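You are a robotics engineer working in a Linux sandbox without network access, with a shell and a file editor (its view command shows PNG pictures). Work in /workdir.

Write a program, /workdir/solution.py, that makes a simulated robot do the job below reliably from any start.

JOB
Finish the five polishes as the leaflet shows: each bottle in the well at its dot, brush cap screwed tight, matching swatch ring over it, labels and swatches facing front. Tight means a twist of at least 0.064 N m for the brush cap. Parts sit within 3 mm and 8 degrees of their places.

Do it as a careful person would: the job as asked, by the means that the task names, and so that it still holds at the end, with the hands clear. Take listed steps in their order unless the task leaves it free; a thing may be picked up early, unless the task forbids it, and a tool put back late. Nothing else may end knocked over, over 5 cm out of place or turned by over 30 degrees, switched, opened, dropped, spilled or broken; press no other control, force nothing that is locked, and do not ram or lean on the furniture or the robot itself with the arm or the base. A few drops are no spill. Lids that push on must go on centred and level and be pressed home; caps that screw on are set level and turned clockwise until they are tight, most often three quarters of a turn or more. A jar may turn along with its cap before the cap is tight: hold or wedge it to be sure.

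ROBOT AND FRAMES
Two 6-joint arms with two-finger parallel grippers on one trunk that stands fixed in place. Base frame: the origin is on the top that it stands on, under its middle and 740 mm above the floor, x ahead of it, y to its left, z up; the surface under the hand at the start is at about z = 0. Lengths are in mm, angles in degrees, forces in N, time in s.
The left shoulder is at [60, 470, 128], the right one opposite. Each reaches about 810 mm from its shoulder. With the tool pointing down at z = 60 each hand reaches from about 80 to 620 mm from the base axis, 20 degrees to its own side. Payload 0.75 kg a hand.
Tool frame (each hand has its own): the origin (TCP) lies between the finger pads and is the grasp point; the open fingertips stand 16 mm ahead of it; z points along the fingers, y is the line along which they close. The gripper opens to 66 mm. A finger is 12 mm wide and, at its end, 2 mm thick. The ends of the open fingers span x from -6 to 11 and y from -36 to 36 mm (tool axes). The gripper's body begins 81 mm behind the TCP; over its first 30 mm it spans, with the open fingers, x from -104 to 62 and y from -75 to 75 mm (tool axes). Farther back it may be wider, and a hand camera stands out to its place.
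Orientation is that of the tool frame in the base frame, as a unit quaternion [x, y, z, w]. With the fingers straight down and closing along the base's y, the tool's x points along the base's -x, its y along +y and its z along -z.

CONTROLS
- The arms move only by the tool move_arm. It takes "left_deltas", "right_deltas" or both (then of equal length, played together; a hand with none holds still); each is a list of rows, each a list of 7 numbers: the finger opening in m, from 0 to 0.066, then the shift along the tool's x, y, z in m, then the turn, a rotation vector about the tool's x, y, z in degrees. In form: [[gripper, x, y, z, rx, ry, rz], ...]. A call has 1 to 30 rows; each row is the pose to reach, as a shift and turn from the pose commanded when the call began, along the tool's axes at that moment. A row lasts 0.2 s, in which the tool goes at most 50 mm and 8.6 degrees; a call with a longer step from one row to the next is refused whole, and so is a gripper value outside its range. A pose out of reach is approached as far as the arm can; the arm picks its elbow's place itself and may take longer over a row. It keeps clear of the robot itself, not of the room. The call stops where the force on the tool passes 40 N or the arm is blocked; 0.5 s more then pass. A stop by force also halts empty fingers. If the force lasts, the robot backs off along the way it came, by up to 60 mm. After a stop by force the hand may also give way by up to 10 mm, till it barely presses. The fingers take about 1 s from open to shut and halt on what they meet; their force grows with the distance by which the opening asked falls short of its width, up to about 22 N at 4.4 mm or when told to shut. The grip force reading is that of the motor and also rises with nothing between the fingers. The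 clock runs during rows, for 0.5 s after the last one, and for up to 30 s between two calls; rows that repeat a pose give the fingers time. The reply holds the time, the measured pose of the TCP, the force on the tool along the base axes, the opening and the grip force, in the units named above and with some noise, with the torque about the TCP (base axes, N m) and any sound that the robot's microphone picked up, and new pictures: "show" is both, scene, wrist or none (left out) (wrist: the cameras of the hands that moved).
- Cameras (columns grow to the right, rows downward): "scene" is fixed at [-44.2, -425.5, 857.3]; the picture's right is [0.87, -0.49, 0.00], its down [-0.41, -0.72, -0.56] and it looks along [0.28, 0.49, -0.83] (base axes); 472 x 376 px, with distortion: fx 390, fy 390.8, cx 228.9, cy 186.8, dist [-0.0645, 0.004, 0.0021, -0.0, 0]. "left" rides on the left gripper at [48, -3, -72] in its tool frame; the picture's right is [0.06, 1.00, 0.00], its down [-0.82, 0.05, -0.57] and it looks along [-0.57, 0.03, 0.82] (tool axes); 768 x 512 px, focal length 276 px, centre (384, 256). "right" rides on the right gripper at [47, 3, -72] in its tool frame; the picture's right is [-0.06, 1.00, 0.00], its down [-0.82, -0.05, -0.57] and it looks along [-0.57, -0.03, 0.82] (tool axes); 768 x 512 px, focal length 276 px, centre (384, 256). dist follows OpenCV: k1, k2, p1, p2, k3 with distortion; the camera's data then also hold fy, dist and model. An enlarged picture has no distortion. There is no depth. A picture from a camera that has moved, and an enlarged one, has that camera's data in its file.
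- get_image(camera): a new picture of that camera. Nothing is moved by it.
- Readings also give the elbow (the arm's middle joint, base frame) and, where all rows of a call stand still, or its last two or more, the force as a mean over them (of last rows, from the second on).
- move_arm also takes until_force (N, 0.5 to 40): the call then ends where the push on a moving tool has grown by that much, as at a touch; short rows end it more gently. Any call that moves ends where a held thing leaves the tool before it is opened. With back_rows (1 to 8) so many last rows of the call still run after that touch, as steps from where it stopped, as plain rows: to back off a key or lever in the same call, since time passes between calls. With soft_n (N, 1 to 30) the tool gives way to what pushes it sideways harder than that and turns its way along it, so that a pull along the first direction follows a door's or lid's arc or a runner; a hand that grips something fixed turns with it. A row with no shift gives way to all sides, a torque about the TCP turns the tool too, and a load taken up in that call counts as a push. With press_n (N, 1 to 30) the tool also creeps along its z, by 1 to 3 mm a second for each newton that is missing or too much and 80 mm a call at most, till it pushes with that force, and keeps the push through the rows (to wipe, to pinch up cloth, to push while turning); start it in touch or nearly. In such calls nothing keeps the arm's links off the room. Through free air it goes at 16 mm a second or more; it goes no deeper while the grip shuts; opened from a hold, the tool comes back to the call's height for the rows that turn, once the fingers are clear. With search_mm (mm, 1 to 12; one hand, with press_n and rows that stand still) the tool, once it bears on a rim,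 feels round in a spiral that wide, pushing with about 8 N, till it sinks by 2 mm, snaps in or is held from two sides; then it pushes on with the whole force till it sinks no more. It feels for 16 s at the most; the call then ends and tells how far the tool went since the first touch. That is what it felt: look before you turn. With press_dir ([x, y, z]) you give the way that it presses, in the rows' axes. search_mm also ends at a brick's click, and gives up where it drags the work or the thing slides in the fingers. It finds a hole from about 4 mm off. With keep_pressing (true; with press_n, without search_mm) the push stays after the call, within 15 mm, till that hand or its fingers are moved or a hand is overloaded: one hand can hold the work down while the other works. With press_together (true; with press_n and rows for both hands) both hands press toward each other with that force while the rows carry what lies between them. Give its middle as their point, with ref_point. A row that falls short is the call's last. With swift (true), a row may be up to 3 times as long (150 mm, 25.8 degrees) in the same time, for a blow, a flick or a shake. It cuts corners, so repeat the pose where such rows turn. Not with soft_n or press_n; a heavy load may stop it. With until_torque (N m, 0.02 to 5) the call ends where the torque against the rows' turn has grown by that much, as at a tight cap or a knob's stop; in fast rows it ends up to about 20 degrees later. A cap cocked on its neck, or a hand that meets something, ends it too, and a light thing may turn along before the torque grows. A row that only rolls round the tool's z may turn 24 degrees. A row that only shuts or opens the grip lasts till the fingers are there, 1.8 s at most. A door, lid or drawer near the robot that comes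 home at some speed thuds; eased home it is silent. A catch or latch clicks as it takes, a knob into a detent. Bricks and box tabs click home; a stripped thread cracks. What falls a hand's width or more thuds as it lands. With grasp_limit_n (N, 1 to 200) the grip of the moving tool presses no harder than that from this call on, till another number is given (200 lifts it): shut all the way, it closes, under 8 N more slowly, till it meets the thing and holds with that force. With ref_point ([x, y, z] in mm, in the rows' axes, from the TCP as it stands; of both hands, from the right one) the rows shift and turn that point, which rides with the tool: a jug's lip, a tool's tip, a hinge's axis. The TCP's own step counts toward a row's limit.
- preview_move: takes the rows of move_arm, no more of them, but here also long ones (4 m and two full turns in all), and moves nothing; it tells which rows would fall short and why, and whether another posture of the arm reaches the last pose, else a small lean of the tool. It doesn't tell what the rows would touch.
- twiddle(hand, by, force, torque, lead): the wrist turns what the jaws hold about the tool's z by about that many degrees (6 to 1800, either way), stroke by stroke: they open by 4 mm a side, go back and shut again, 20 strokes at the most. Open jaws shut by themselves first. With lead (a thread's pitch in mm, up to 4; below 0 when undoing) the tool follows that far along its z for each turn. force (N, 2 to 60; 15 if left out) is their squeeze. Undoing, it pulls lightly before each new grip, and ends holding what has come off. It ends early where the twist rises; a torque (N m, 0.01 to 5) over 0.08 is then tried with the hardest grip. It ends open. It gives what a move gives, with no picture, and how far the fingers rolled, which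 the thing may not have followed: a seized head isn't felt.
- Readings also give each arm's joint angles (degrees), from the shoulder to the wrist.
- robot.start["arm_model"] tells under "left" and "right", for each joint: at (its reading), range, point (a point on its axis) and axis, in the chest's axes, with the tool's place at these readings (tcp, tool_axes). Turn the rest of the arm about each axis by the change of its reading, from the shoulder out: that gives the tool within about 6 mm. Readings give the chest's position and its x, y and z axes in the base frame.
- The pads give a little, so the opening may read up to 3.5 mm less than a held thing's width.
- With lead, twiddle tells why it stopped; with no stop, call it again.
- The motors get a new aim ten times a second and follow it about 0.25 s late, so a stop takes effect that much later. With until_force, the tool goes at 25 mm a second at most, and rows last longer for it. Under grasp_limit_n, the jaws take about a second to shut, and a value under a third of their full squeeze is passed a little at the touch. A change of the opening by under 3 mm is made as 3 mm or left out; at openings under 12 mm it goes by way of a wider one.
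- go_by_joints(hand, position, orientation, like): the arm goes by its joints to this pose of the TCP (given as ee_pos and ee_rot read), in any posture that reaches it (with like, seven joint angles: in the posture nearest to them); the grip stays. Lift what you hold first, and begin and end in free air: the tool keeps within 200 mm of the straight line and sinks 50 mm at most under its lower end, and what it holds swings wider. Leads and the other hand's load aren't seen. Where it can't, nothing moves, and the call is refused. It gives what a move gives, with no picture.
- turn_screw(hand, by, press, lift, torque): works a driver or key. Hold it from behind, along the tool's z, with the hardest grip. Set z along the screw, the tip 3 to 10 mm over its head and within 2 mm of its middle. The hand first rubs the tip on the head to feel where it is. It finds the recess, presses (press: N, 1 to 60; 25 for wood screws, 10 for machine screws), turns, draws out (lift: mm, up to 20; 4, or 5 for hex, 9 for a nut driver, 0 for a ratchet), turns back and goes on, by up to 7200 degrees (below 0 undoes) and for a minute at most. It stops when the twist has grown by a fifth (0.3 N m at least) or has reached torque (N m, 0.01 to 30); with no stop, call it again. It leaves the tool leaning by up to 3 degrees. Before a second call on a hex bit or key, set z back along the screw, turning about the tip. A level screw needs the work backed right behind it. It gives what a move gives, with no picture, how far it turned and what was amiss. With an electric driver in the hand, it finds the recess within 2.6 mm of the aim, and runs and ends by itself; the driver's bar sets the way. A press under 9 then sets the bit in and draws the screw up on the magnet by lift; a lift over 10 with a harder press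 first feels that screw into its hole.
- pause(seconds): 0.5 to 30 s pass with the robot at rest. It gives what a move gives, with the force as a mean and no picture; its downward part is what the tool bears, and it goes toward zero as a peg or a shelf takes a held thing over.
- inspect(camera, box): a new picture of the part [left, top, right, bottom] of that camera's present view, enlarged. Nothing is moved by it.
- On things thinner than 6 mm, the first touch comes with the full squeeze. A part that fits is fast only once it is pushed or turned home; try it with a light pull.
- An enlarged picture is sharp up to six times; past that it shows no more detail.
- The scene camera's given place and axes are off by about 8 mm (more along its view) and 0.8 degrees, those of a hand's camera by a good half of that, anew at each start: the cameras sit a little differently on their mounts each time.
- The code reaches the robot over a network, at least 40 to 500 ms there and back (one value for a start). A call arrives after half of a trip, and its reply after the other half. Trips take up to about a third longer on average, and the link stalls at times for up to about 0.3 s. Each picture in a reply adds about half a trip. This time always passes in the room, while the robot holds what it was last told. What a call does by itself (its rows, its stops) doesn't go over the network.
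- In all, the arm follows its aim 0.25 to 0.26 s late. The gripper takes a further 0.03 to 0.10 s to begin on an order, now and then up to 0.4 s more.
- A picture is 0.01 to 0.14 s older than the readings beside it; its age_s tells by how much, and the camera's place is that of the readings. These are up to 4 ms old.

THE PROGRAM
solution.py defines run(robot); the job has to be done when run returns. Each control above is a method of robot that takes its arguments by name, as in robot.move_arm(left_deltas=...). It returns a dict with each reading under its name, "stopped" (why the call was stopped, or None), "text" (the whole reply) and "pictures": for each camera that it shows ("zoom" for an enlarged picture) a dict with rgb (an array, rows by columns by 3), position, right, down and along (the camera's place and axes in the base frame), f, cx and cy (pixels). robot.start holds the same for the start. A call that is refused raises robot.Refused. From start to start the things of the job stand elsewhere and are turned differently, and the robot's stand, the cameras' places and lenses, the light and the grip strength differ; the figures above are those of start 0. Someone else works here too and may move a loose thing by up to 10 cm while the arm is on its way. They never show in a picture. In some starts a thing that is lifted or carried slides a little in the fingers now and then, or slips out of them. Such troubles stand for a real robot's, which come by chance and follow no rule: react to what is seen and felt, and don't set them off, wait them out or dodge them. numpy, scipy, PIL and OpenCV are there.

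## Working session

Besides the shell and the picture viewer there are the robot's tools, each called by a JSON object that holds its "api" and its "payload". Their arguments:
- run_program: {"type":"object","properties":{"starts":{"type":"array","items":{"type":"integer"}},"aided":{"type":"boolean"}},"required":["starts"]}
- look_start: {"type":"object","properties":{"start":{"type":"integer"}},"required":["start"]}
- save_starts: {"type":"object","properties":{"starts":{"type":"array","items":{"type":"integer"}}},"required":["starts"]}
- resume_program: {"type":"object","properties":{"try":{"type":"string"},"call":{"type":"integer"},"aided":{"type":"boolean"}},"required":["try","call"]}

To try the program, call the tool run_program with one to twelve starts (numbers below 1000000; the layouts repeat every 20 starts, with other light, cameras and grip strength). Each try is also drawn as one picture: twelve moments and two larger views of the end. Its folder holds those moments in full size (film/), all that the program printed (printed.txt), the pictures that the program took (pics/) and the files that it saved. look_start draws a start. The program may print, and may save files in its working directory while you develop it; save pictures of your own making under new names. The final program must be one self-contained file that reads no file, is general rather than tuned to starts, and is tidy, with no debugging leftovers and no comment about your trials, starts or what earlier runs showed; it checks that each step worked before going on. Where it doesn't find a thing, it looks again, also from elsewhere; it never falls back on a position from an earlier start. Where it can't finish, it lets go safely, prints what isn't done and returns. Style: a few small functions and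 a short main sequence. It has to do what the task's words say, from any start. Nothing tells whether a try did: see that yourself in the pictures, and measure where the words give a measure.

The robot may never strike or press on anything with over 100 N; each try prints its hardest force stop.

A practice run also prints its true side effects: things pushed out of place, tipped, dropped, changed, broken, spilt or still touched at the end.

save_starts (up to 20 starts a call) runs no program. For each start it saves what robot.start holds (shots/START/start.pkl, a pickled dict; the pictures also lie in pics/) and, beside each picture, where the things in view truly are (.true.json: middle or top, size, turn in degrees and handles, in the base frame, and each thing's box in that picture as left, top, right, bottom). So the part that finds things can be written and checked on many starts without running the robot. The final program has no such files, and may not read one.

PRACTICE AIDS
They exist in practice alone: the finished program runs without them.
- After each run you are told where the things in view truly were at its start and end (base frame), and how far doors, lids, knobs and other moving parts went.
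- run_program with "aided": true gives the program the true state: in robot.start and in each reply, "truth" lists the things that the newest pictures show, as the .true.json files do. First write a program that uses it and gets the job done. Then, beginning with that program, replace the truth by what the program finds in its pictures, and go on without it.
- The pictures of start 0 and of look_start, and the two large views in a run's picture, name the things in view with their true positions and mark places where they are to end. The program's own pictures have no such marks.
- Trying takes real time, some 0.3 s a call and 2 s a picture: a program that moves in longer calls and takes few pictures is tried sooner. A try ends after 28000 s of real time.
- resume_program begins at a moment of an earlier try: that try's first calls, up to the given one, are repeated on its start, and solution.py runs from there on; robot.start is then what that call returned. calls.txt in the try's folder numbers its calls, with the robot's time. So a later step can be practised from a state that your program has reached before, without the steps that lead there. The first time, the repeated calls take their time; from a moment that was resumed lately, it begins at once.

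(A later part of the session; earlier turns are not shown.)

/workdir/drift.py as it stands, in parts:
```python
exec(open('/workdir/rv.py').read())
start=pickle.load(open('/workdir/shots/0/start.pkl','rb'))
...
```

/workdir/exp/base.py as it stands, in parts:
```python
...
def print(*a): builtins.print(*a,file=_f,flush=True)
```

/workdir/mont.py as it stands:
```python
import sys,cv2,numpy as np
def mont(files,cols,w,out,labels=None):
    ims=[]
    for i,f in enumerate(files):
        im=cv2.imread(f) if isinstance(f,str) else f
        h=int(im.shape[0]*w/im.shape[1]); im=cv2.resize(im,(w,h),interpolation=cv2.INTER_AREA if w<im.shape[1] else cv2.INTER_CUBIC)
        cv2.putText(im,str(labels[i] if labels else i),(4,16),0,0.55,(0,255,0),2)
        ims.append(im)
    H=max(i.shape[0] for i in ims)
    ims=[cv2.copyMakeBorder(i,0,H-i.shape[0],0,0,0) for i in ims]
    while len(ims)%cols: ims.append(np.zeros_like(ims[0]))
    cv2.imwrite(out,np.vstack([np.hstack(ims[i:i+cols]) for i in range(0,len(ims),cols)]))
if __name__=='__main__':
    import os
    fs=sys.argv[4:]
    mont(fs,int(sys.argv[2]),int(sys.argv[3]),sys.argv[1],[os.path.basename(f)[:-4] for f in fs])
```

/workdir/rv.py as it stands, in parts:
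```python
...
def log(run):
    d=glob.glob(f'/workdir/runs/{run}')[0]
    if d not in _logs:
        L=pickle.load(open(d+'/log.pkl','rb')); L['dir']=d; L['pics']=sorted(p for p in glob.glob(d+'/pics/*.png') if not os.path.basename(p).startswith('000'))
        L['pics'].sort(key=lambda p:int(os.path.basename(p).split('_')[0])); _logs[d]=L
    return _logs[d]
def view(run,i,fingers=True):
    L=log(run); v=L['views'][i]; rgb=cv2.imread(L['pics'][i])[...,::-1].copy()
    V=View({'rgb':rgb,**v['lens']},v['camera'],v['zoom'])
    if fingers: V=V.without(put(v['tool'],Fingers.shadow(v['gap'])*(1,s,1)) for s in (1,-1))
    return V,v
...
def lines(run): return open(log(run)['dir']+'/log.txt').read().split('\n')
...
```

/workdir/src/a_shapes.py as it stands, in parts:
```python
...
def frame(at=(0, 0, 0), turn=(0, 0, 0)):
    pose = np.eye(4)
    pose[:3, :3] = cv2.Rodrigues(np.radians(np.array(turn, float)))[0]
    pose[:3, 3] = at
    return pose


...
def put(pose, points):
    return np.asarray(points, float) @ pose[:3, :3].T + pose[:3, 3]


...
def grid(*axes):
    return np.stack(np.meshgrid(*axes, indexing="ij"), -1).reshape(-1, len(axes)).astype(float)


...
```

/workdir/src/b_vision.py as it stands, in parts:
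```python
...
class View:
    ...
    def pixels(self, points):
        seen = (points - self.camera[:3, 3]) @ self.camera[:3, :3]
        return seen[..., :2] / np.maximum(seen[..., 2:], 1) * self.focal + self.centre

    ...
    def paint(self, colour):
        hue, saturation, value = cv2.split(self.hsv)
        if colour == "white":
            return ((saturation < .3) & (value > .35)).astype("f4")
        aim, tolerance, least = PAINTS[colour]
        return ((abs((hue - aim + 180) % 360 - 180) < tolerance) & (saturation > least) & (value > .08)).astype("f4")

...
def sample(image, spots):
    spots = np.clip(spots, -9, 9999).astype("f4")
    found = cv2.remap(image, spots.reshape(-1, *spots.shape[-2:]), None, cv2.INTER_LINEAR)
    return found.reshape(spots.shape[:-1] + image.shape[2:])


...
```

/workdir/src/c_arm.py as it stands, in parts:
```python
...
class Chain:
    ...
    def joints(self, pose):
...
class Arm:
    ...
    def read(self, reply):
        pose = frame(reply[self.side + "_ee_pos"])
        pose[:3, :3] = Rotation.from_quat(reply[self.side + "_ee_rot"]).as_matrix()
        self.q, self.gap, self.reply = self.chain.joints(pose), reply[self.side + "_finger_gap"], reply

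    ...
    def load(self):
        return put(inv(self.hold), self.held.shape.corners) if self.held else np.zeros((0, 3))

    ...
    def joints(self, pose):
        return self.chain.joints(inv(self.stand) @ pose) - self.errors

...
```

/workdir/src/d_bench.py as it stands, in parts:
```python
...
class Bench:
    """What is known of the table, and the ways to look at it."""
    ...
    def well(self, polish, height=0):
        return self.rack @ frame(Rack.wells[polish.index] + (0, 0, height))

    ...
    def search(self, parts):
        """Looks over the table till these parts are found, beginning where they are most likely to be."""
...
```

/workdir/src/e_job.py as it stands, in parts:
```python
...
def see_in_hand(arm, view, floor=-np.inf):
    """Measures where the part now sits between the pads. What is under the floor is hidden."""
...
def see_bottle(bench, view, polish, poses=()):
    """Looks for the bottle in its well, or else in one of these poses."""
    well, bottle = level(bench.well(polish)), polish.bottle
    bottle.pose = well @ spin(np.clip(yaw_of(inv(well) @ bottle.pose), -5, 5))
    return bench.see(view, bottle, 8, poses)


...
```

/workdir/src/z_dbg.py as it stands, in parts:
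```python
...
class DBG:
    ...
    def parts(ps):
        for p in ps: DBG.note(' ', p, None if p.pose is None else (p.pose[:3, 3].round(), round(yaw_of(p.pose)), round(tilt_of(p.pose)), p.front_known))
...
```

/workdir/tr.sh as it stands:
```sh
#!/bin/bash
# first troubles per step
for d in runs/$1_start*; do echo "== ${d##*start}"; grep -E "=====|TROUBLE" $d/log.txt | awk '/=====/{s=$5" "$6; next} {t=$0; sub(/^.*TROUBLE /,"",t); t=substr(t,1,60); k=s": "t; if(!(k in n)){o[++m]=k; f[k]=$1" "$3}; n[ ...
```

```bash
cd /workdir && ./tr.sh 024 9; ls runs | tail -12
```

```text
== 123
  91 v17 stand_bottle pink: the pink bottle does not go in x3
  316 v43 stand_bottle red: the red bottle does not go in x1
  512 v75 seat_cap purple: the brush has missed the bottle x1
  538 v81 seat_cap purple: the cap has not slipped over the neck x1
  576 v87 seat_cap pink: neither hand can take the gold cap x15
  1095 v103 hang_ring yellow: the yellow ring does not go in x10
  1190 v111 hang_ring teal: the teal ring does not go in x2
== 136
  551 v75 seat_cap yellow: the brush has missed the bottle x1
  562 v78 seat_cap yellow: the rack is not as it was x14
  1147 v145 screw_cap pink: the cap is not screwed down tight x1
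  1202 v150 hang_ring pink: the pink ring is no longer where it was x9
  1325 v166 hang_ring purple: the rack is not as it was x3
  1343 v167 hang_ring purple: the purple ring does not go in x12
  1434 v174 hang_ring teal: the teal ring does not go in x1
== 139
  677 v86 seat_cap pink: the cap has not slipped over the neck x1
  1122 v101 screw_cap red: the cap is not screwed down tight x1
  1140 v106 screw_cap red: the gold cap is no longer where it was x6
  1205 v125 screw_cap red: neither hand can take the gold cap x3
  1332 v152 screw_cap red: the rack is not as it was x5
  1474 v172 hang_ring yellow: the yellow ring is no longer where it was x2
  1710 v191 hang_ring purple: the purple ring does not go in x5
  1801 v198 hang_ring pink: the pink ring is no longer where it was x1
  1838 v203 hang_ring pink: the pink ring does not go in x4
== 301
  91 v17 stand_bottle pink: the pink bottle does not go in x2
  233 v31 stand_bottle red: the red bottle does not go in x6
  457 v63 seat_cap purple: the gold cap is no longer where it was x1
  498 v70 seat_cap pink: neither hand can take the gold cap x15
  1107 v96 hang_ring teal: the teal ring does not go in x5
  1197 v104 hang_ring purple: the purple ring does not go in x8
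  1219 v108 hang_ring purple: the ring does not sit right x1
  1330 v118 hang_ring purple: the purple ring is no longer where it was x1
== 302
  134 v23 stand_bottle pink: the pink bottle does not go in x2
  177 v27 stand_bottle pink: stopped in row 5 (right hand): the held thing left the tool; x1
  439 v49 stand_bottle teal: the teal bottle does not go in x1
  528 v61 stand_bottle red: the rack is not as it was x3
  701 v88 seat_cap red: the cap has not slipped over the neck x1
  868 v113 seat_cap pink: neither hand can take the gold cap x15
  1148 v115 screw_cap purple: the cap is not screwed down tight x2
  1304 v128 screw_cap purple: the rack is not as it was x12
  1579 v160 screw_cap red: the cap is not screwed down tight x1
== 303
  64 v14 stand_bottle pink: stopped in row 3 (left hand): the force on the tool passed i x1
  88 v16 stand_bottle pink: the pink bottle does not go in x1
  487 v73 seat_cap teal: the brush has missed the bottle x2
  604 v90 seat_cap pink: the gold cap is no longer where it was x2
  761 v144 seat_cap pink: there is no cap to be seen x2
  904 v193 seat_cap pink: neither hand can take the gold cap x11
  1402 v211 hang_ring yellow: the yellow ring does not go in x2
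  1524 v219 hang_ring teal: the teal ring does not go in x6
  1626 v227 hang_ring purple: the purple ring does not go in x3
== 304
  381 v54 seat_cap teal: the brush has missed the bottle x1
  410 v59 seat_cap teal: the cap has not slipped over the neck x1
  570 v79 seat_cap red: the rack is not as it was x1
  582 v81 seat_cap red: the brush has missed the bottle x3
  893 v108 screw_cap yellow: the cap is not screwed down tight x1
  905 v112 screw_cap yellow: neither hand can take the gold cap x3
  1005 v129 screw_cap yellow: the gold cap is no longer where it was x1
  1324 v143 screw_cap yellow: the rack is not as it was x10
  2088 v339 hang_ring pink: the rack is not as it was x15
== 307
  80 v14 stand_bottle red: the red bottle is no longer where it was x15
  767 v117 seat_cap pink: the rack is not as it was x1
  898 v137 seat_cap yellow: neither hand can take the gold cap x15
  1182 v139 screw_cap teal: the cap is not screwed down tight x1
  1222 v144 screw_cap teal: the gold cap is no longer where it was x2
  1278 v160 screw_cap teal: the rack is nowhere to be seen x3
  1470 v212 screw_cap purple: the rack is nowhere to be seen x3
  1502 v217 screw_cap purple: the gold cap is no longer where it was x11
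  1700 v268 screw_cap pink: the rack is nowhere to be seen x6
023_start269
023_start271
023_start276
023_start279
024_start123
024_start136
024_start139
024_start301
024_start302
024_start303
024_start304
024_start307
```

```bash
cd /workdir && awk '$1>=960 && $1<=1100' runs/024_start139/log.txt | cut -c1-170 | head -70
```

```text
 962 c575 v98 settle 3 [-0.83  0.1  -0.98]
 974 c577 v98 stroke 0.07 129.59 16.50 [ 1.08 -1.49 -0.31]
 982 c581 v98 settle 2 [-0.24 -0.2   0.5 ]
 995 c586 v98   stopped None -0.04 [0.21 0.09 0.03] 51.21
 995 c586 v98 stroke 0.21 51.21 16.50 [-1.5  -1.29  0.6 ]
1000 c590 v99 see gold cap 0.95 [ 0.1   0.56 -4.42  0.38  0.42 -0.28]
1000 c590 v99 see yellow bottle 0.94 [-0.56  0.95  0.63  0.48  0.77 -3.07]
1000 c590 v99 RIM 36.30 [ 0.06 -0.19 -0.05] 0.56 0.91
1000 c590 v99 ===== screw_cap red
1009 c593 v100 see gold cap 0.91 [-0.87  0.35 -0.27  0.47 -0.31 -1.29]
1014 c595 v100 settle 0 [-0.18 -0.28 -0.19]
1025 c597 v100 stroke -0.01 129.95 17.10 [-0.81 -0.69  2.42]
1032 c600 v100 settle 1 [-0.27 -0.68  0.5 ]
1040 c602 v100 stroke 0.04 129.63 17.10 [ 0.97 -0.02 -1.18]
1049 c607 v100 settle 3 [-0.38 -0.18 -0.09]
1063 c612 v100   stopped None 0.03 [0.12 0.12 0.06] 34.35
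1063 c612 v100 stroke 0.12 34.35 16.80 [0.25 0.29 1.9 ]
1067 c614 v100 settle 0 [0.03 0.52 1.72]
1077 c619 v100   stopped None 0.03 [0.03 0.03 0.11] -95.76
1077 c619 v100 stroke 0.11 -95.76 13.20 [3.31 4.71 1.46]
1084 c624 v100 settle 3 [-0.45 -0.48 -0.07]
1095 c629 v100   stopped None 0.00 [ 0.04 -0.01  0.  ] -25.04
1095 c629 v100 stroke 0.04 -25.04 0.00 [ 2.58  2.61 -2.14]
```

```bash
cd /workdir && for s in 123 136 139 301 302 303 304 307; do echo "== $s"; grep -E "screw_cap|stroke|stopped None|stopped s|TEXT|RIM" runs/024_start$s/log.txt | awk '/screw_cap/{f=1} f' | awk '/screw_cap/{printf "\n%s %s:", $1, $6; next} /stopped/{sub(/^.*stopped/,""); printf " <%s>", $0; next} /stroke/{printf " (%s q%d g%s)", $5,$6,$7; next} /RIM/{printf " RIM %s", $5; next} /TEXT/{printf " TEXT"}' | sed 's/None //g; s/  */ /g' | awk 'length>22' | cut -c1-260 | head -7; done
```

```text
== 123
741 purple: (0.06 q129 g17.30) (-0.03 q129 g16.50) < 0.00 [0.18 0.16 0.09] 52.32> (0.18 q52 g16.50) RIM 36.46
800 teal: (0.08 q129 g17.00) (0.01 q129 g16.50) < 0.00 [0.19 0.11 0.22] 62.75> (0.22 q62 g16.50) RIM 36.51
859 yellow: (0.04 q129 g17.00) (0.04 q128 g17.30) < -0.02 [0.17 0.14 0.27] 48.02> (0.27 q48 g16.50) RIM 36.03
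923 red: (0.06 q129 g17.30) (0.04 q129 g16.50) < -0.05 [0.2 0.25 0.13] 40.78> (0.25 q40 g16.50) RIM 34.68
== 136
892 red: (0.03 q129 g17.30) (0.04 q129 g17.00) < -0.02 [0.21 0.15 0.14] 48.02> (0.21 q48 g16.30) RIM 34.94
957 teal: (-0.02 q129 g17.30) (0.06 q129 g16.70) < -0.01 [0.17 0.16 0.11] 39.39> (0.17 q39 g16.70) RIM 37.37
1022 purple: (0.05 q129 g17.00) (0.00 q129 g17.00) < 0.01 [0.24 0.14 0.09] 52.70> (0.24 q52 g16.70) RIM 36.50
1076 pink: (0.02 q129 g17.30) (-0.01 q129 g17.30) < -0.04 [0.2 0.21 0.09] 37.36> (0.21 q37 g16.70) RIM 48.62 RIM 47.50
1149 pink: RIM 36.47 < -0.04 [0.08 0.11 0.16] -106.79> (0.16 q-106 g17.00) < -0.03 [0.19 0.13 0.11] -106.99> (0.19 q-106 g17.00) RIM 36.39
== 139
702 pink: (0.05 q129 g17.10) (0.03 q129 g17.10) < -0.04 [0.2 0.12 0.11] 54.67> (0.20 q54 g16.50) RIM 57.69 RIM 38.07
761 purple: (0.03 q129 g17.10) (0.05 q129 g17.40) < -0.02 [0.15 0.1 0.12] 42.41> (0.15 q42 g16.50) < 0.04 [0.18 0.1 0.05] -107.73> (0.18 q-107 g15.00) RIM 36.70
846 teal: (0.01 q129 g17.10) (0.05 q129 g17.40) < -0.03 [0.12 0.08 0.11] 73.67> (0.12 q73 g16.80) < -0.02 [0.08 0.06 0.14] -104.57> (0.14 q-104 g16.50) < 0.01 [0.14 0.07 0.19] -105.73> (0.19 q-105 g16.50) RIM 37.77
935 yellow: (0.03 q129 g17.10) (0.07 q129 g16.50) < -0.04 [0.21 0.09 0.03] 51.21> (0.21 q51 g16.50) RIM 36.30
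1000 red: (-0.01 q129 g17.10) (0.04 q129 g17.10) < 0.03 [0.12 0.12 0.06] 34.35> (0.12 q34 g16.80) < 0.03 [0.03 0.03 0.11] -95.76> (0.11 q-95 g13.20) < 0.00 [ 0.04 -0.01 0. ] -25.04> (0.04 q-25 g0.00) (0.03 q129 g0.00)
== 301
646 purple: (0.02 q129 g17.10) (0.03 q129 g16.40) < -0.03 [0.22 0.21 0.14] 36.61> (0.22 q36 g16.80) RIM 37.78
704 teal: (0.03 q129 g17.10) (0.01 q129 g17.10) < 0.01 [0.21 0.2 0.13] 45.96> (0.21 q45 g16.40) RIM 36.95
768 yellow: (0.03 q129 g17.10) (0.05 q129 g16.80) < 0.01 [0.24 0.17 0.14] 40.03> (0.24 q40 g16.40) RIM 40.80 RIM 37.33
841 red: (0.04 q129 g17.10) (0.02 q129 g17.10) < -0.02 [0.18 0.12 0.13] 46.12> (0.18 q46 g16.40) RIM 37.88
== 302
1051 purple: (-0.02 q129 g17.10) (0.02 q129 g16.50) < -0.04 [0.12 0.09 0.02] 47.88> (0.12 q47 g16.50) < -0.21 [0.1 0.08 0.15] -119.08> (0.15 q-119 g16.50) < -0.08 [0.16 0.12 0.08] -96.08> (0.16 q-96 g16.50) < -0.04 [0.13 0.09 0.1 ] -94.73> (0.13 q-94 g16.50)
1150 purple: RIM 36.19 < -0.05 [0.16 0.06 0.11] -93.39> (0.16 q-93 g17.10) < -0.04 [ 0.02 -0.01 -0.01] -28.97> (0.02 q-28 g0.00) (0.03 q130 g0.00) (-0.04 q129 g0.00) (-0.04 q129 g0.00) (0.04 q128 g0.00)
1397 teal: (-0.01 q129 g17.10) (0.02 q129 g17.10) < -0.05 [0.18 0.1 0.11] 43.92> (0.18 q43 g16.50) RIM 36.42
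1457 yellow: (0.08 q129 g17.10) (0.00 q129 g17.10) < -0.01 [0.18 0.1 0.07] 41.95> (0.18 q41 g16.50) RIM 36.28
1516 red: (0.05 q129 g17.10) (0.07 q129 g17.10) < -0.10 [0.07 0.1 0.18] 68.50> (0.18 q68 g16.50) RIM 49.18 RIM 39.54
1581 red: RIM 38.79 < -0.04 [0.15 0.07 0.16] -111.65> (0.16 q-111 g17.10) < -0.03 [0.14 0.04 0.13] -109.27> (0.14 q-109 g17.10) < -0.02 [0.12 0.11 0.08] -81.81> (0.12 q-81 g14.60) < 0.01 [0.16 0.11 0.07] -82.44> (0.16 q-82 g17.10) < -0.04 [0.16 0.16 0.19] -79.
== 303
1043 purple: (0.03 q129 g17.20) (0.04 q129 g16.90) < -0.04 [0.14 0.19 0.18] 42.65> (0.19 q42 g16.60) RIM 36.37
1108 teal: (-0.02 q129 g17.20) (0.06 q128 g16.50) < -0.04 [0.25 0.22 0.16] 43.21> (0.25 q43 g16.50) RIM 36.70
1168 yellow: (0.02 q129 g16.90) (0.00 q129 g16.90) < -0.05 [0.16 0.29 0.21] 44.27> (0.29 q44 g16.80) RIM 44.73 RIM 36.38
1232 red: (0.09 q129 g17.20) (0.01 q129 g16.90) < -0.04 [0.24 0.18 0.11] 49.62> (0.24 q49 g15.30) RIM 36.81
== 304
720 red: (0.03 q129 g17.30) (0.04 q129 g16.80) < 0.00 [0.15 0.1 0.18] 44.95> (0.18 q44 g16.50) RIM 37.61
782 yellow: (-0.01 q129 g17.50) (0.04 q129 g0.00) (0.04 q129 g0.00) (0.04 q129 g0.00) (0.03 q129 g0.00) (-0.01 q129 g0.00)
1013 teal: (0.04 q129 g17.00) (0.06 q129 g16.80) < 0.04 [0.11 0.09 0.09] 39.48> (0.11 q39 g16.50) < -0.03 [0.17 0.13 0.19] -80.88> (0.19 q-80 g16.60) RIM 36.61
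1092 purple: (0.06 q129 g17.00) (0.02 q129 g17.00) (0.07 q129 g15.90) (0.02 q129 g15.70) < -0.04 [0.22 0.13 0.13] 41.08> (0.22 q41 g16.00) RIM 35.87
1191 pink: (0.06 q129 g17.40) (0.03 q129 g17.00) < 0.00 [0.13 0.12 0.14] 55.59> (0.14 q55 g16.50) < -0.13 [0.13 0.13 0.23] -65.65> (0.23 q-65 g16.70) RIM 36.75
== 307
1073 teal: (0.03 q129 g16.80) (0.02 q129 g17.10) (0.07 q129 g17.10) (0.04 q129 g17.10) (0.00 q129 g17.10) (0.02 q129 g17.10)
```

```bash
cd /workdir && grep -n "seat_cap yellow" -A42 runs/024_start304/log.txt | grep -vE "settle|lined|in hand" | cut -c1-150 | head -32; echo; awk '$1>=782 && $1<=830' runs/024_start304/log.txt | cut -c1-150
```

```text
269: 446 c294 v64 ===== seat_cap yellow
270- 446 c294 v64 PLAN gold cap 24 5.98 right lean 15.00 [ 26.37   2.26 123.62 -10.8   63.17 138.66]
271- 454 c297 v65 see gold cap 0.89 [ 0.22  0.14 -0.29  0.35  0.53 -1.19]
274- 463 c304 v65 gap 16.70 [-0.8   0.21  0.49 -0.   -0.32  0.19]
275- 465 c305 v65 END 3.03 [213.57 -42.24  57.91] 0.00 [ 74.47  40.8   64.74  -8.71  84.4  140.49]
277- 469 c307 v66 see yellow bottle 0.94 [ 1.68 -0.8  -0.69  0.61 -0.33 -0.29]
279- 475 c312 v66 lowered 20 [ 0.1  -1.25 -0.36] [1.0, 2.3, 4.9]
280- 477 c313 v66 lowered 10 [-0.21 -0.66 -1.86] [1.6, 1.6, 4.9]
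282- 477 c314 v67 see yellow bottle 0.91 [ 2.18 -0.63 -0.23  0.91 -0.61  0.22]
283- 477 c314 v67 hovering [-0.35 -0.81  7.21] over 8.01 tilt 0.07
285- 480 c316 v67 PECK 1 no [ 0.67  1.2  -1.24] aim [0. 0. 0.]
287- 481 c318 v68 see yellow bottle 0.79 [ 3.65 -0.76 -0.18  1.22 -1.58  0.43]
288- 481 c318 v68 hovering [0.14 0.88 4.21] over 3.21 tilt 0.55
290- 487 c323 v68 PECK 2 no [ 0.05  1.65 -0.4 ] aim [ 0.34 -0.7  -1.11]
292- 488 c325 v69 see yellow bottle 0.77 [ 3.51 -0.97 10.31  2.64 -0.87 -1.35]
293- 488 c325 v69 hovering [-0.98  1.67 -2.68] over -5.36 tilt 0.97
294- 494 c330 v70 see gold cap 0.62 [ 5.39 -0.95  3.17 -2.64  8.93 -0.18]
295- 494 c330 v70 see yellow bottle 0.68 [ 3.21 -0.7   0.21  0.85  0.01  1.27]
296- 494 c330 v70 RIM 40.54 [0.1  2.44 7.96] 9.31 0.85
297- 494 c330 v70 ===== seat_cap red
298- 494 c330 v70 PLAN gold cap 40 68.36 right lean 90.00 [ 27.34   0.51 134.2    1.33  43.99 -52.46]
299- 506 c332 v71 see gold cap 0.62 [-4.25 -0.12 -2.14  1.27 -0.6   0.  ]
301- 511 c335 v71 scoop -23.00 [-0.   -0.32 -0.68  0.4   0.04 -0.45] [-6.6, -2.3, 17.4]
302- 513 c337 v72 swept [ 2.15 -0.56 -0.43  0.39 -0.11 -0.07] [-6.2, -4.0, 0.0]
303- 515 c339 v73 gap 16.60 [  1.31   7.46   0.39 -22.94  -0.23   0.15]
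304- 517 c340 v73 END 23.01 [143.51 -56.49   9.  ] 90.00 [79.46 32.33 91.76  1.31 54.57 35.53]
307- 534 c349 v74 lowered -4 [ 1.65 -0.36  4.95] [-0.1, -0.6, 17.4]
308- 540 c353 v75 see gold cap 0.56 [-0.52 -0.35  0.57  0.18  0.1   0.28]
309- 540 c353 v75 PLAN gold cap 24 18.36 right lean 65.00 [  88.84   23.61  111.14  -33.85   30.03 -106.81]
310- 547 c356 v76 see gold cap 0.84 [ 1.57 -0.39 -1.34 -0.17  0.33 -0.  ]

 782 c527 v106 see gold cap 0.83 [ 0.43 -0.61 -4.94  0.49 -0.15  0.08]
 782 c527 v106 see red bottle 0.68 [-0.11  1.08  1.03  0.78  0.19 -3.21]
 782 c527 v106 RIM 37.61 [ 1.21  0.36 -0.97] 0.51 0.81
 782 c527 v106 ===== screw_cap yellow
 790 c530 v107 see gold cap 0.98 [-2.07 -0.   -0.92 -0.22  1.99  0.24]
 796 c534 v107 settle 2 [ 0.11  0.06 -0.92]
 807 c536 v107 stroke -0.01 129.53 17.50 [ 0.77 -0.58 -0.72]
 814 c540 v107 settle 2 [-0.38  0.76 -0.83]
 822 c542 v107 stroke 0.04 129.45 0.00 [-1.23 -0.73  1.15]
 828 c545 v107 settle 1 [-0.48 -0.74  0.78]
```

```bash
cd /workdir && grep -n "seat_cap teal" -A60 runs/024_start307/log.txt | grep -vE "settle|lined|in hand" | awk '/=====/{n++} n<2' | cut -c1-150 | tail -14; echo; awk '$1>=1073 && $1<=1185' runs/024_start307/log.txt | cut -c1-150
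```

```text
334- 865 c471 v133 see gold cap 0.95 [-1.17  0.42  1.09  0.12  0.5  -0.01]
337- 871 c475 v133 gap 16.80 [ 0.46 -0.02  0.24  0.02  0.2   0.14]
338- 873 c476 v133 END 3.90 [407.92   2.57  56.3 ] 0.00 [56.23 52.66 44.29 -6.44 72.5  36.08]
340- 878 c478 v134 see teal bottle 0.95 [-1.64 -0.27  0.33  0.5   0.11  1.23]
342- 883 c482 v134 lowered 20 [ 0.51 -0.28  1.55] [1.8, 2.8, 5.2]
343- 884 c483 v134 lowered 10 [ 0.49 -0.95 -1.59] [-7.6, -11.9, -1.3]
345- 884 c484 v135 see teal bottle 0.85 [-2.23  1.16  1.78  1.25  0.39  1.81]
346- 884 c484 v135 hovering [ 1.33 -0.74  6.94] over 8.07 tilt 0.30
348- 890 c489 v135 PECK 1 no [-0.03 -1.33 -1.61] aim [0. 0. 0.]
350- 891 c491 v136 see teal bottle 0.84 [-1.99  1.31 11.08  2.49  1.12 -2.61]
351- 891 c491 v136 hovering [-1.05 -2.04 -3.38] over -5.72 tilt 0.37
352- 898 c496 v137 see gold cap 0.75 [-3.62  2.13  3.65 -6.37 -9.21 -0.96]
353- 898 c496 v137 see teal bottle 0.68 [-2.28  1.25  1.37  0.92  0.43  2.14]
354- 898 c496 v137 RIM 40.09 [-1.6  -1.47  7.29] 11.20 1.02

1073 c537 v137 ===== screw_cap teal
1080 c540 v138 see gold cap 0.97 [ 1.49 -1.59  0.97 -2.69 -0.99  1.56]
1086 c543 v138 settle 1 [-0.49 -0.67  0.14]
1097 c545 v138 stroke 0.03 129.56 16.80 [ 1.75 -1.82 -1.01]
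1105 c550 v138 settle 3 [-0.59  0.14  0.56]
1113 c552 v138 stroke 0.02 129.86 17.10 [ 0.25 -0.91 -4.3 ]
1119 c555 v138 settle 1 [-0.79 -0.56  0.24]
1129 c557 v138 stroke 0.07 129.14 17.10 [ 2.62 -0.35 -0.71]
1135 c560 v138 settle 1 [ 0.6  -0.59 -0.4 ]
1143 c562 v138 stroke 0.04 129.53 17.10 [ 0.23 -0.38 -6.14]
1150 c566 v138 settle 2 [-0.61  0.53 -0.22]
1158 c568 v138 stroke 0.00 129.73 17.10 [ 1.78 -0.51  3.3 ]
1164 c571 v138 settle 1 [0.   0.65 1.64]
1174 c573 v138 stroke 0.02 129.53 17.10 [-0.   -0.36 -5.48]
1182 c578 v139 TROUBLE the cap is not screwed down tight
1184 c580 v139 ===== screw_cap teal
```

```bash
cd /workdir && python3 mont.py /tmp/m.png 3 520 runs/024_start304/v068.jpg runs/024_start304/v069.jpg runs/024_start304/v070.jpg runs/024_start307/v135.jpg runs/024_start307/v136.jpg runs/024_start307/v137.jpg
```

```text
(no output)
```

View /tmp/m.png

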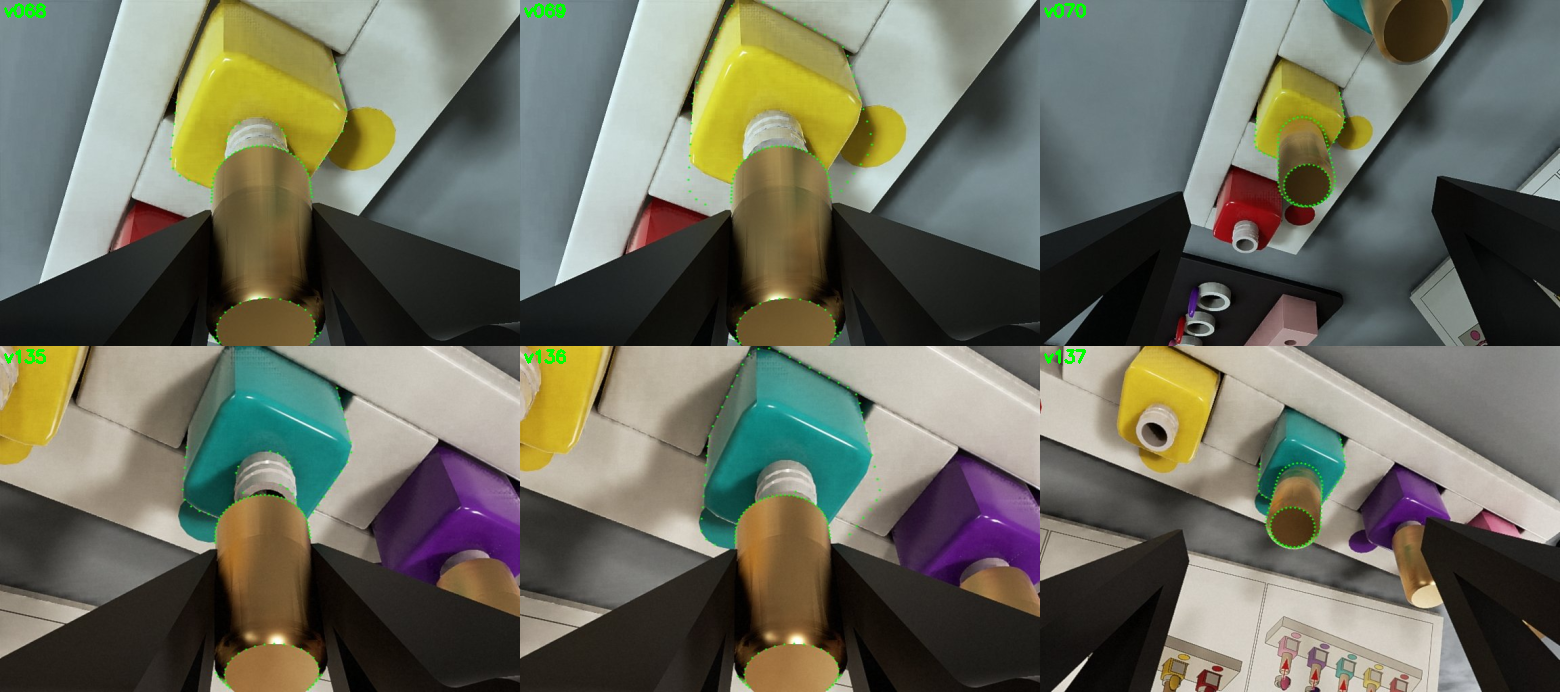

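```bash
cd /workdir && cat > t_neck.py <<'E'
exec(open('/workdir/rv.py').read())
def rim_over_shoulder(view, cap, colour):
    upright = frame(cap[:3, 3], (0, 0, np.degrees(np.arctan2(*(view.camera - cap)[1::-1, 3]))))
    depths = np.arange(36, 3.5, -.25)
    spots = view.pixels(put(upright, grid([6.08], (-1.5, 0, 1.5), -depths)))
    painted = np.cumsum(sample(view.paint(colour), spots).reshape(3, -1).mean(0) - .5)
    return depths[(painted - np.minimum.accumulate(painted)).argmax()]
for s in sys.argv[1:]:
    run='024_start'+s; L=lines(run); out=''
    for n,l in enumerate(L):
        w=l.split()
        if '=====' in l and out: print(s,out[:420]); out=''
        if '=====' in l: col=w[5]
        if 'hovering' in l:
            i=int(w[2][1:]); V,v=view(run,i)
            nxt=log(run)['views'][i+1]
            cap=v['tool']@inv(nxt['hold'] if nxt['held']==v['held'] else v['hold'])
            o=float(re.search(r'over (\S+)',l).group(1))
            out+=(col+' ' if not out else '')+'v%d:%.0f/%.1f '%(i,o,rim_over_shoulder(V,cap,col)-11)
        if 'PECK' in l: out+='[%s %.1f] '%(w[5],float(re.search(r'\[(.*?)\]',l).group(1).split()[2]))
        if 'TROUBLE' in l and out: out+='T:'+' '.join(w[5:8])
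E
python3 t_neck.py 123 136 139 301 302 303 304 307
```

```text
123 red v52:10/9.2 [no -0.6] v53:6/6.5 [in -4.6] v54:-12/-4.8 
123 yellow v58:11/10.5 [no -0.8] v59:11/11.0 [in -4.5] v60:-11/-5.0 
123 teal v66:13/13.5 [no -0.5] v67:8/8.0 [no -0.1] v68:10/11.0 [in -4.9] v69:-5/-4.8 
123 purple v73:10/10.0 [no -1.6] v74:9/8.5 [no -0.3] v75:5/3.8 T:brush has missed
123 purple v77:13/12.0 [no -0.2] v78:-8/3.8 T:cap has not
123 purple v83:11/11.8 [no -1.7] v84:8/8.2 [no -0.1] v85:9/9.5 [in -4.4] v86:-5/-4.8 
136 pink v47:9/9.0 [in -3.7] v48:-5/-3.5 
136 purple v52:10/10.2 [no -0.3] v53:8/8.8 [no -0.1] v54:11/11.5 [no -0.1] v55:11/12.2 [no -0.0] v56:6/6.2 [no -0.1] v57:7/7.5 [no -0.1] v58:9/8.5 [no -0.2] v59:12/12.8 [no -0.2] v60:7/7.0 [no -0.0] v61:9/10.0 [no 0.0] v62:11/11.8 [no -0.1] v63:11/11.5 [in -4.3] v64:-5/-4.5 
136 teal v68:9/9.0 [in -5.2] v69:-4/-4.0 
136 yellow v73:10/10.5 [in -4.5] v74:-2/-4.5 [in -2.6] v75:5/-4.2 T:brush has missed
136 red v92:10/9.5 [in -4.8] v93:0/-5.0 [no -0.5] v94:-5/-4.8 
139 red v38:11/11.2 [in -4.6] v39:-5/-4.8 
139 yellow v43:8/8.0 [no 0.7] v44:11/10.5 [no -0.5] v45:7/6.5 [no -0.5] v46:9/9.5 [no 0.1] v47:7/6.2 [no 1.3] v48:7/7.5 [no 0.1] v49:13/12.5 [no -0.4] v50:11/11.0 [no 0.4] v51:4/3.5 [no 0.2] v52:9/9.2 [no 1.1] v53:10/10.8 [no -0.4] v54:8/7.8 [no -0.2] v55:12/12.8 [no -0.2] v56:12/13.0 [no -0.1] v57:5/4.0 [no 3.9] v58:13/9.0 [no -0.0] v59:12/13.0 [no -0.2] v60:8/8.2 [in -4.3] v61:-12/-4.8 
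139 teal v65:10/10.0 [no 0.1] v66:8/7.5 [no -0.2] v67:13/13.0 [no -0.1] v68:7/6.8 [no -0.1] v69:11/11.0 [in -4.4] v70:-5/-4.2 
139 purple v76:11/11.0 [no -0.1] v77:5/5.0 [in -4.7] v78:-4/-4.8 
139 pink v82:11/11.2 [in -4.0] v83:-5/-4.8 T:cap has not
139 pink v88:-5/-5.0 
301 red v49:14/14.0 [in -4.6] v50:-5/-4.8 
301 yellow v54:10/10.0 [in -4.6] v55:-5/-4.5 
301 teal v59:9/8.5 [no 0.3] v60:8/8.0 [in -4.9] v61:-11/-5.2 
301 purple v68:8/9.2 [in -4.5] v69:-4/-4.0 
302 red v76:13/14.0 [no -0.9] v77:9/9.5 [no -0.1] v78:9/8.0 [no -0.1] v79:12/12.0 [no -0.2] v80:8/7.8 [no -0.2] v81:11/11.0 [no -0.3] v82:9/10.0 [no -0.4] v83:10/10.5 [no 0.1] v84:11/11.2 [in -4.4] v85:-6/-5.0 T:cap has not
302 red v90:-6/-5.5 
302 yellow v96:11/11.2 [in -4.8] v97:-1/-5.5 [no -2.5] v98:-6/-5.2 
302 teal v102:10/9.8 [no -0.3] v103:9/9.2 [no -0.3] v104:12/12.0 [in -4.6] v105:-6/-3.8 
302 purple v111:15/17.5 [in -5.2] v112:-7/-4.2 
303 red v42:9/8.8 [no -0.0] v43:-5/-4.8 
303 yellow v47:4/3.5 [no -1.0] v48:5/5.5 [in -4.3] v49:-5/-5.0 
303 teal v53:7/6.0 [no -0.7] v54:11/12.0 [no -0.1] v55:10/10.8 [no -0.1] v56:8/8.2 [no 0.2] v57:9/9.5 [no 0.1] v58:5/5.0 [no -0.1] v59:10/10.8 [no 0.8] v60:9/10.2 [no -0.3] v61:9/10.5 [no -0.3] v62:9/10.8 [no -0.5] v63:13/14.0 [no -0.5] v64:7/7.8 [no -0.4] v65:5/5.2 [no -0.1] v66:7/7.0 [no -0.5] v67:7/7.5 [no 0.0] v68:9/10.0 [no -0.1] v69:8/8.8 [no -0.0] v70:9/10.5 [no 1.6] v71:10/11.0 [no 2.1] v72:9/9.8 [no 1.2] v73:17/
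303 teal v75:13/10.5 [no 2.5] v76:-1/4.8 T:brush has missed
303 teal v78:9/9.2 [in -4.6] v79:-5/-4.8 
303 purple v83:9/9.5 [no -1.0] v84:-2/4.5 [in -3.8] v85:3/3.5 [no 0.4] v86:0/5.8 [in -4.3] v87:1/1.2 [in -4.6] v88:-5/-4.8 
304 pink v37:7/5.2 [no -1.7] v38:6/6.2 [in -4.7] v39:-8/-5.2 
304 purple v43:-7/4.2 
304 teal v47:6/6.8 [no 0.1] v48:1/8.0 [in -4.9] v49:1/1.5 [no -1.4] v50:2/2.0 [no -0.0] v51:-2/8.0 [in -4.4] v52:3/3.8 [no -0.4] v53:-0/10.5 [in -5.6] v54:9/4.2 T:brush has missed
304 teal v56:-4/6.2 T:cap has not
304 teal v61:9/6.8 [no 0.5] v62:7/7.8 [in -5.5] v63:-5/-5.0 
304 yellow v67:8/8.2 [no -1.2] v68:3/3.5 [no -0.4] v69:-5/6.5 
304 red v81:8/9.2 T:brush has missed
304 red v83:8/9.5 T:brush has missed
304 red v85:11/10.5 [no -0.2] v86:8/7.2 [no 0.6] v87:8/8.2 [no 0.5] v88:9/9.5 [no -0.1] v89:7/7.5 [no 0.1] v90:6/6.0 [no -0.0] v91:8/8.0 [no -0.2] v92:7/7.2 [no 0.2] v93:9/9.0 [no 0.1] v94:7/7.5 [no -0.8] v95:7/6.0 T:brush has missed
304 red v97:10/9.5 [no 0.4] v98:8/7.8 [no 0.3] v99:6/6.0 [no 0.7] v100:8/7.8 [in -4.1] v101:-5/-3.5 
307 pink v119:7/7.5 [no -1.9] v120:10/10.2 [no 0.5] v121:7/8.0 [no 0.0] v122:6/6.8 [no -0.4] v123:5/5.5 [no 0.1] v124:13/13.5 [in -4.5] v125:-5/-4.5 
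307 purple v129:11/11.2 [no 0.1] v130:10/10.0 [in -4.7] v131:-6/-4.5 
307 teal v135:8/8.5 [no -1.6] v136:-6/5.5 
```

```bash
cd /workdir && cat >> rv.py <<'E'
def bench_at(run,i):
    """A bench in the state of view i."""
    import pickle as pk
    L=log(run); v=L['views'][i]
    class R: start=pk.load(open('/workdir/shots/%d/start.pkl'%(int(run.split('start')[1])%20),'rb')); Refused=Exception
    b=Bench(R); b.rack=v['rack']
    for p,pose in zip(b.parts,v['parts']): p.pose=None if pose is None else pose.copy(); p.front_known=True
    arm=b.left if v['side']=='left' else b.right
    arm.q=arm.joints(v['tool']); arm.gap=v['gap']; arm.hold=v['hold']; arm.held=None if v['held'] is None else b.parts[v['held']]
    return b,arm
E
cat > t_bot.py <<'E'
exec(open('/workdir/rv.py').read())
fits=[]
class _D2(_D):
    def note(s,*a):
        if a[0]=='see': fits.append((a[2],a[3]))
DBG=_D2()
for s in sys.argv[1:]:
    run='024_start'+s; L=lines(run); out=''
    for n,l in enumerate(L):
        w=l.split()
        if '=====' in l and out: print(s,out[:330]); out=''
        if '=====' in l: col=w[5]
        if 'hovering' in l:
            i=int(w[2][1:]); V,v=view(run,i); b,arm=bench_at(run,i)
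            see_in_hand(arm,V,b.well(b.polishes[0],47)[2,3])
            pol=[p for p in b.polishes if p.colour==col][0]
            see_bottle(b,V,pol)
            out+=(col+' ' if not out else '')+'v%d:%.2f,%.1f '%(i,fits[-1][0],fits[-1][1][2])
E
python3 t_bot.py 123 303 304 307
```

```text
123 red v52:0.87,0.3 v53:0.92,0.2 v54:0.78,0.3 
123 yellow v58:0.92,0.4 v59:0.82,0.0 v60:0.71,1.0 
123 teal v66:0.96,0.6 v67:0.95,1.3 v68:0.96,1.1 v69:0.92,1.0 
123 purple v73:0.95,1.7 v74:0.91,1.4 v75:0.90,1.8 
123 purple v77:0.91,0.4 v78:0.87,2.4 
123 purple v83:0.93,1.1 v84:0.98,0.3 v85:0.96,0.3 v86:0.89,0.8 
303 red v42:0.93,-0.2 v43:0.65,6.4 
303 yellow v47:0.95,0.1 v48:0.92,0.3 v49:0.81,0.5 
303 teal v53:0.88,0.1 v54:0.91,0.0 v55:0.92,-0.0 v56:0.93,0.1 v57:0.95,0.1 v58:0.92,0.3 v59:0.92,0.7 v60:0.92,1.3 v61:0.94,0.9 v62:0.92,0.5 v63:0.93,-0.1 v64:0.87,-0.2 v65:0.89,-0.1 v66:0.88,-0.3 v67:0.91,-0.1 v68:0.90,0.3 v69:0.93,-0.0 v70:0.96,0.6 v71:0.94,1.6 v72:0.64,1.9 v73:0.52,0.9 
303 teal v75:0.57,-1.3 v76:0.48,-1.0 
303 teal v78:0.92,-0.3 v79:0.76,-0.2 
303 purple v83:0.94,1.0 v84:0.93,1.0 v85:0.87,-0.5 v86:0.87,0.3 v87:0.90,0.9 v88:0.67,1.3 
304 pink v37:0.90,1.0 v38:0.94,1.3 v39:0.78,1.1 
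304 purple v43:0.93,0.3 
304 teal v47:0.90,-0.8 v48:0.97,-0.8 v49:1.00,-0.2 v50:0.97,-0.6 v51:0.94,-0.9 v52:0.88,-0.2 v53:0.95,-1.1 v54:0.54,-0.6 
304 teal v56:0.68,-1.2 
304 teal v61:0.80,-1.6 v62:0.93,-1.4 v63:0.88,-1.6 
304 yellow v67:0.91,-0.2 v68:0.79,-0.2 v69:0.86,0.1 
304 red v81:0.16,-1.2 
304 red v83:0.28,-1.2 
304 red v85:0.88,0.9 v86:0.65,0.3 v87:0.90,0.3 v88:0.88,1.1 v89:0.89,0.7 v90:0.79,0.4 v91:0.90,0.9 v92:0.82,0.6 v93:0.88,0.7 v94:0.80,1.9 v95:0.44,1.2 
304 red v97:0.88,0.7 v98:0.86,0.6 v99:0.85,0.1 v100:0.88,0.8 v101:0.59,1.0 
307 pink v119:0.88,0.7 v120:0.89,-0.3 v121:0.83,0.1 v122:0.80,0.9 v123:0.85,1.0 v124:0.91,-0.4 v125:0.94,1.1 
307 purple v129:0.91,0.1 v130:0.90,0.4 v131:0.94,1.1 
307 teal v135:0.85,1.8 v136:0.89,1.4 
```

```bash
cd /workdir && python3 mont.py /tmp/m.png 4 400 runs/024_start304/v081.jpg runs/024_start304/v095.jpg runs/024_start304/v054.jpg runs/024_start304/v056.jpg runs/024_start303/v072.jpg runs/024_start303/v073.jpg runs/024_start303/v076.jpg runs/024_start123/v075.jpg; sed -n '/v72 see teal/,/v76 TROUBLE/p' runs/024_start303/log.txt | grep -vE "settle|in hand" | cut -c1-130
```

```text
 479 c349 v72 see teal bottle 0.64 [-4.69  1.95  1.93  0.59 -1.11 -2.13]
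 479 c349 v72 hovering [1.42 2.57 6.52] over 8.95 tilt 3.10
 484 c354 v72 lined up 3 [ 0.52 -0.31] over 8.26
 486 c355 v72 PECK 20 no [0.4  3.14 1.24] aim [-0.44  2.95 -2.18]
 487 c357 v73 see teal bottle 0.52 [-7.21  0.41  0.94 -1.4   5.46  1.34]
 487 c357 v73 hovering [-1.49  9.23  7.76] over 16.73 tilt 6.48
 487 c357 v73 TROUBLE the brush has missed the bottle
 491 c359 v73 ===== seat_cap teal
 491 c359 v73 END 8.05 [288.66  53.5   56.5 ] 0.00 [ 62.19  38.91  73.45  17.48  40.61 -36.56]
 493 c361 v74 see teal bottle 0.57 [-6.04  3.36  0.72  3.34 -0.15  0.24]
 497 c364 v74 lowered 20 [-0.2   1.93  1.  ] [0.2, 0.3, 5.2]
 499 c365 v74 lowered 10 [-0.27  2.39  1.68] [-0.1, 0.1, 4.3]
 499 c366 v75 see teal bottle 0.57 [-6.94  3.02 -1.33  1.3  -1.55  5.48]
 499 c366 v75 hovering [-0.97  0.13 13.01] over 13.06 tilt 0.49
 503 c370 v75 lined up 3 [-1.51 -1.13] over 10.92
 504 c371 v75 PECK 1 no [-0.15 -0.35  2.45] aim [0. 0. 0.]
 506 c373 v76 see teal bottle 0.63 [-0.93 -0.26 13.33  2.03  0.79 -3.2 ]
 506 c373 v76 hovering [ 1.97  8.5  -7.  ] over -0.53 tilt 2.09
 506 c373 v76 TROUBLE the brush has missed the bottle
```

View /tmp/m.png

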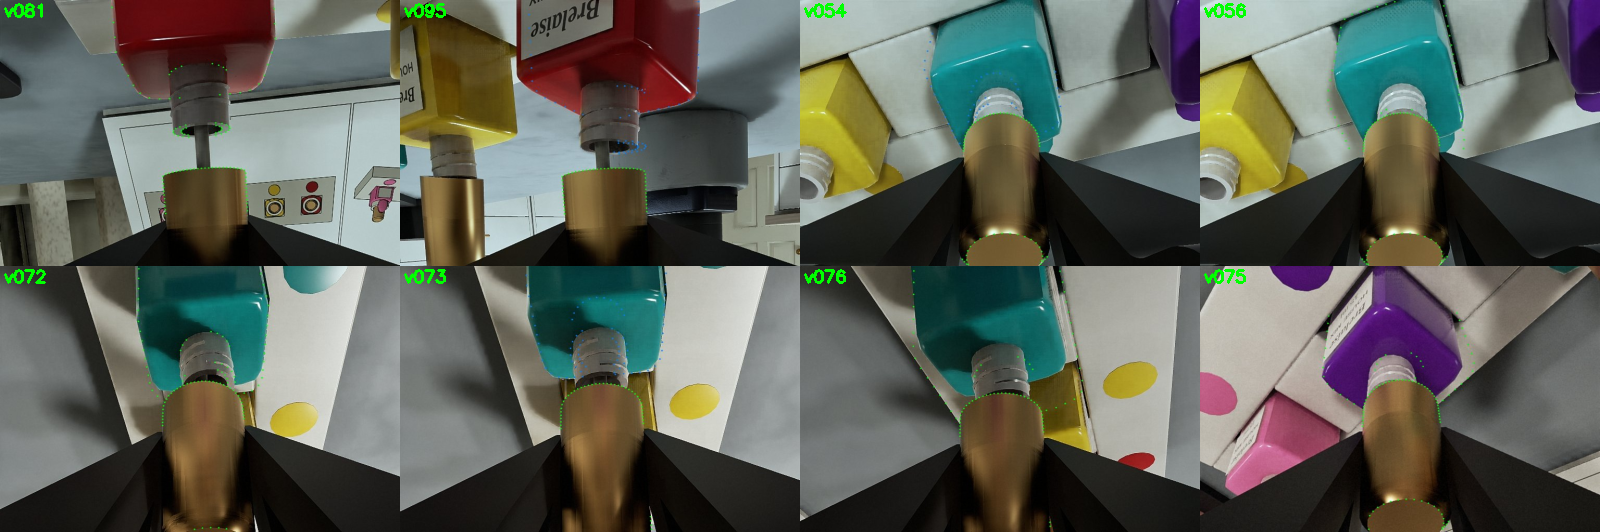

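```bash
cd /workdir && sed -n '/v53 see teal/,/v72 PECK/p' runs/024_start303/log.txt | grep -E "see teal|PECK|lined" | awk '/see teal/{sub(/^.*bottle /,""); a=$0; next} /lined/{sub(/^.*lined up /,""); sub(/over.*/,""); l=$0; next} {sub(/^.*PECK/,""); print a, "|", l, "|", $0}' | sed 's/  */ /g'; grep "PLAN gold" runs/024_start303/log.txt | head -3 | tail -1;  grep "END" runs/024_start303/log.txt | sed -n 8p
```

```text
0.88 [ 1.46 1.36 0.07 0.22 -0.74 0.41] | 1 [ 0.12 -0.33] | 1 no [-0.43 2.26 -0.65] aim [0. 0. 0.]
0.91 [ 0.68 1.7 0. 0.09 -0.43 0.04] | 2 [-0.17 -0.28] | 2 no [ 0.65 1.74 -0.12] aim [-0.07 0.34 -0.51]
0.92 [ 0.26 1.6 -0.01 0.19 -0.79 -0.01] | 3 [ 1.57 -0.4 ] | 3 no [ 1.08 0.66 -0.14] aim [-0.08 0.35 -0.52]
0.93 [-0.03 1.75 0.08 0.09 -0.81 0.11] | 3 [1.02 0.42] | 4 no [-0.97 -0.35 0.17] aim [-0.1 0.42 -0.61]
0.95 [-0.4 1.66 0.06 0.07 -0.38 -0.36] | 3 [-0.11 -2.1 ] | 5 no [ 0.06 -0.27 0.05] aim [-0.37 0.34 -0.58]
0.92 [-0.4 1.79 0.32 0.2 -0.4 0.13] | 3 [-0.34 1.17] | 6 no [ 0.61 2.13 -0.13] aim [ 0.25 0.33 -0.78]
0.92 [-0.31 1.34 0.69 -0.83 -1.6 0.15] | 2 [-0.01 -0.16] | 7 no [0.95 0.96 0.8 ] aim [-0.29 1.25 -1.09]
0.92 [ 0.04 1.33 1.26 -1.28 -2.77 -0.1 ] | 3 [-0.02 -0.14] | 8 no [ 0.87 0.9 -0.31] aim [-0.51 0.55 -1.54]
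0.94 [ 0.1 1.35 0.91 -1.27 -3.11 -0.04] | 0 [ 0.1 -0.21] | 9 no [ 0.18 0.44 -0.28] aim [ 0.45 1.09 -1.23]
0.92 [-0.09 1.66 0.51 -0.58 -1.66 0.15] | 3 [-0.02 -1.36] | 10 no [ 0.53 -0.49 -0.54] aim [-0.82 0.93 -0.94]
0.93 [-0.41 1.72 -0.15 0.12 -0.46 -0.02] | 3 [1.12 0.04] | 11 no [ 0.29 1.69 -0.46] aim [ 0.28 -0.46 -0.4 ]
0.87 [ 0.95 1.78 -0.16 0.1 -0.38 -0.02] | 3 [-0.03 0.16] | 12 no [ 0.23 0.46 -0.38] aim [ 0.2 1.09 -0.4 ]
0.89 [ 0.7 1.83 -0.1 0.17 -1. -0.14] | 3 [-0.46 0.25] | 13 no [-0.59 0.45 -0.09] aim [-0.86 -0.09 -0.46]
0.88 [ 0.33 1.65 -0.29 0.33 -1.21 -0.7 ] | 1 [0.18 0.27] | 14 no [ 0.41 0.24 -0.5 ] aim [ 0.88 0.04 -0.31]
0.91 [ 0.01 1.92 -0.09 0.19 -0.63 0.68] | 3 [ 0.17 -0.49] | 15 no [-0.32 1.22 0. ] aim [-0.66 1.19 -0.49]
0.90 [-0.06 1.59 0.28 0.12 -1.39 0.1 ] | 3 [-0.72 0.5 ] | 16 no [-0.13 2.41 -0.1 ] aim [-0.26 -0.41 -0.8 ]
0.93 [-0.51 1.39 -0. 0.07 -0.54 0.23] | 3 [-0.38 0.54] | 17 no [-0.8 1.53 -0. ] aim [ 0.74 1.13 -0.55]
0.96 [ 0.42 1.57 0.64 0.08 -3.56 -0.17] | 3 [-0.37 -0.2 ] | 18 no [0.89 2.74 1.63] aim [-1.29 0.84 -1.01]
0.94 [ 1.13 1.28 1.61 -0.02 -8.31 -0.05] | 2 [0.21 0.26] | 19 no [0.58 1.83 2.15] aim [ 0.57 0.37 -1.5 ]
0.64 [-4.69 1.95 1.93 0.59 -1.11 -2.13] | 3 [ 0.52 -0.31] | 20 no [0.4 3.14 1.24] aim [-0.44 2.95 -2.18]
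 334 c215 v50 PLAN gold cap 24 5.97 right lean 15.00 [ 26.79   5.38 120.78  11.12  43.56 -41.29]
 305 c191 v45 END 10.79 [277.46 110.4   56.27] 0.00 [ 64.62  55.19  42.22  15.36  64.11 -41.21]
```

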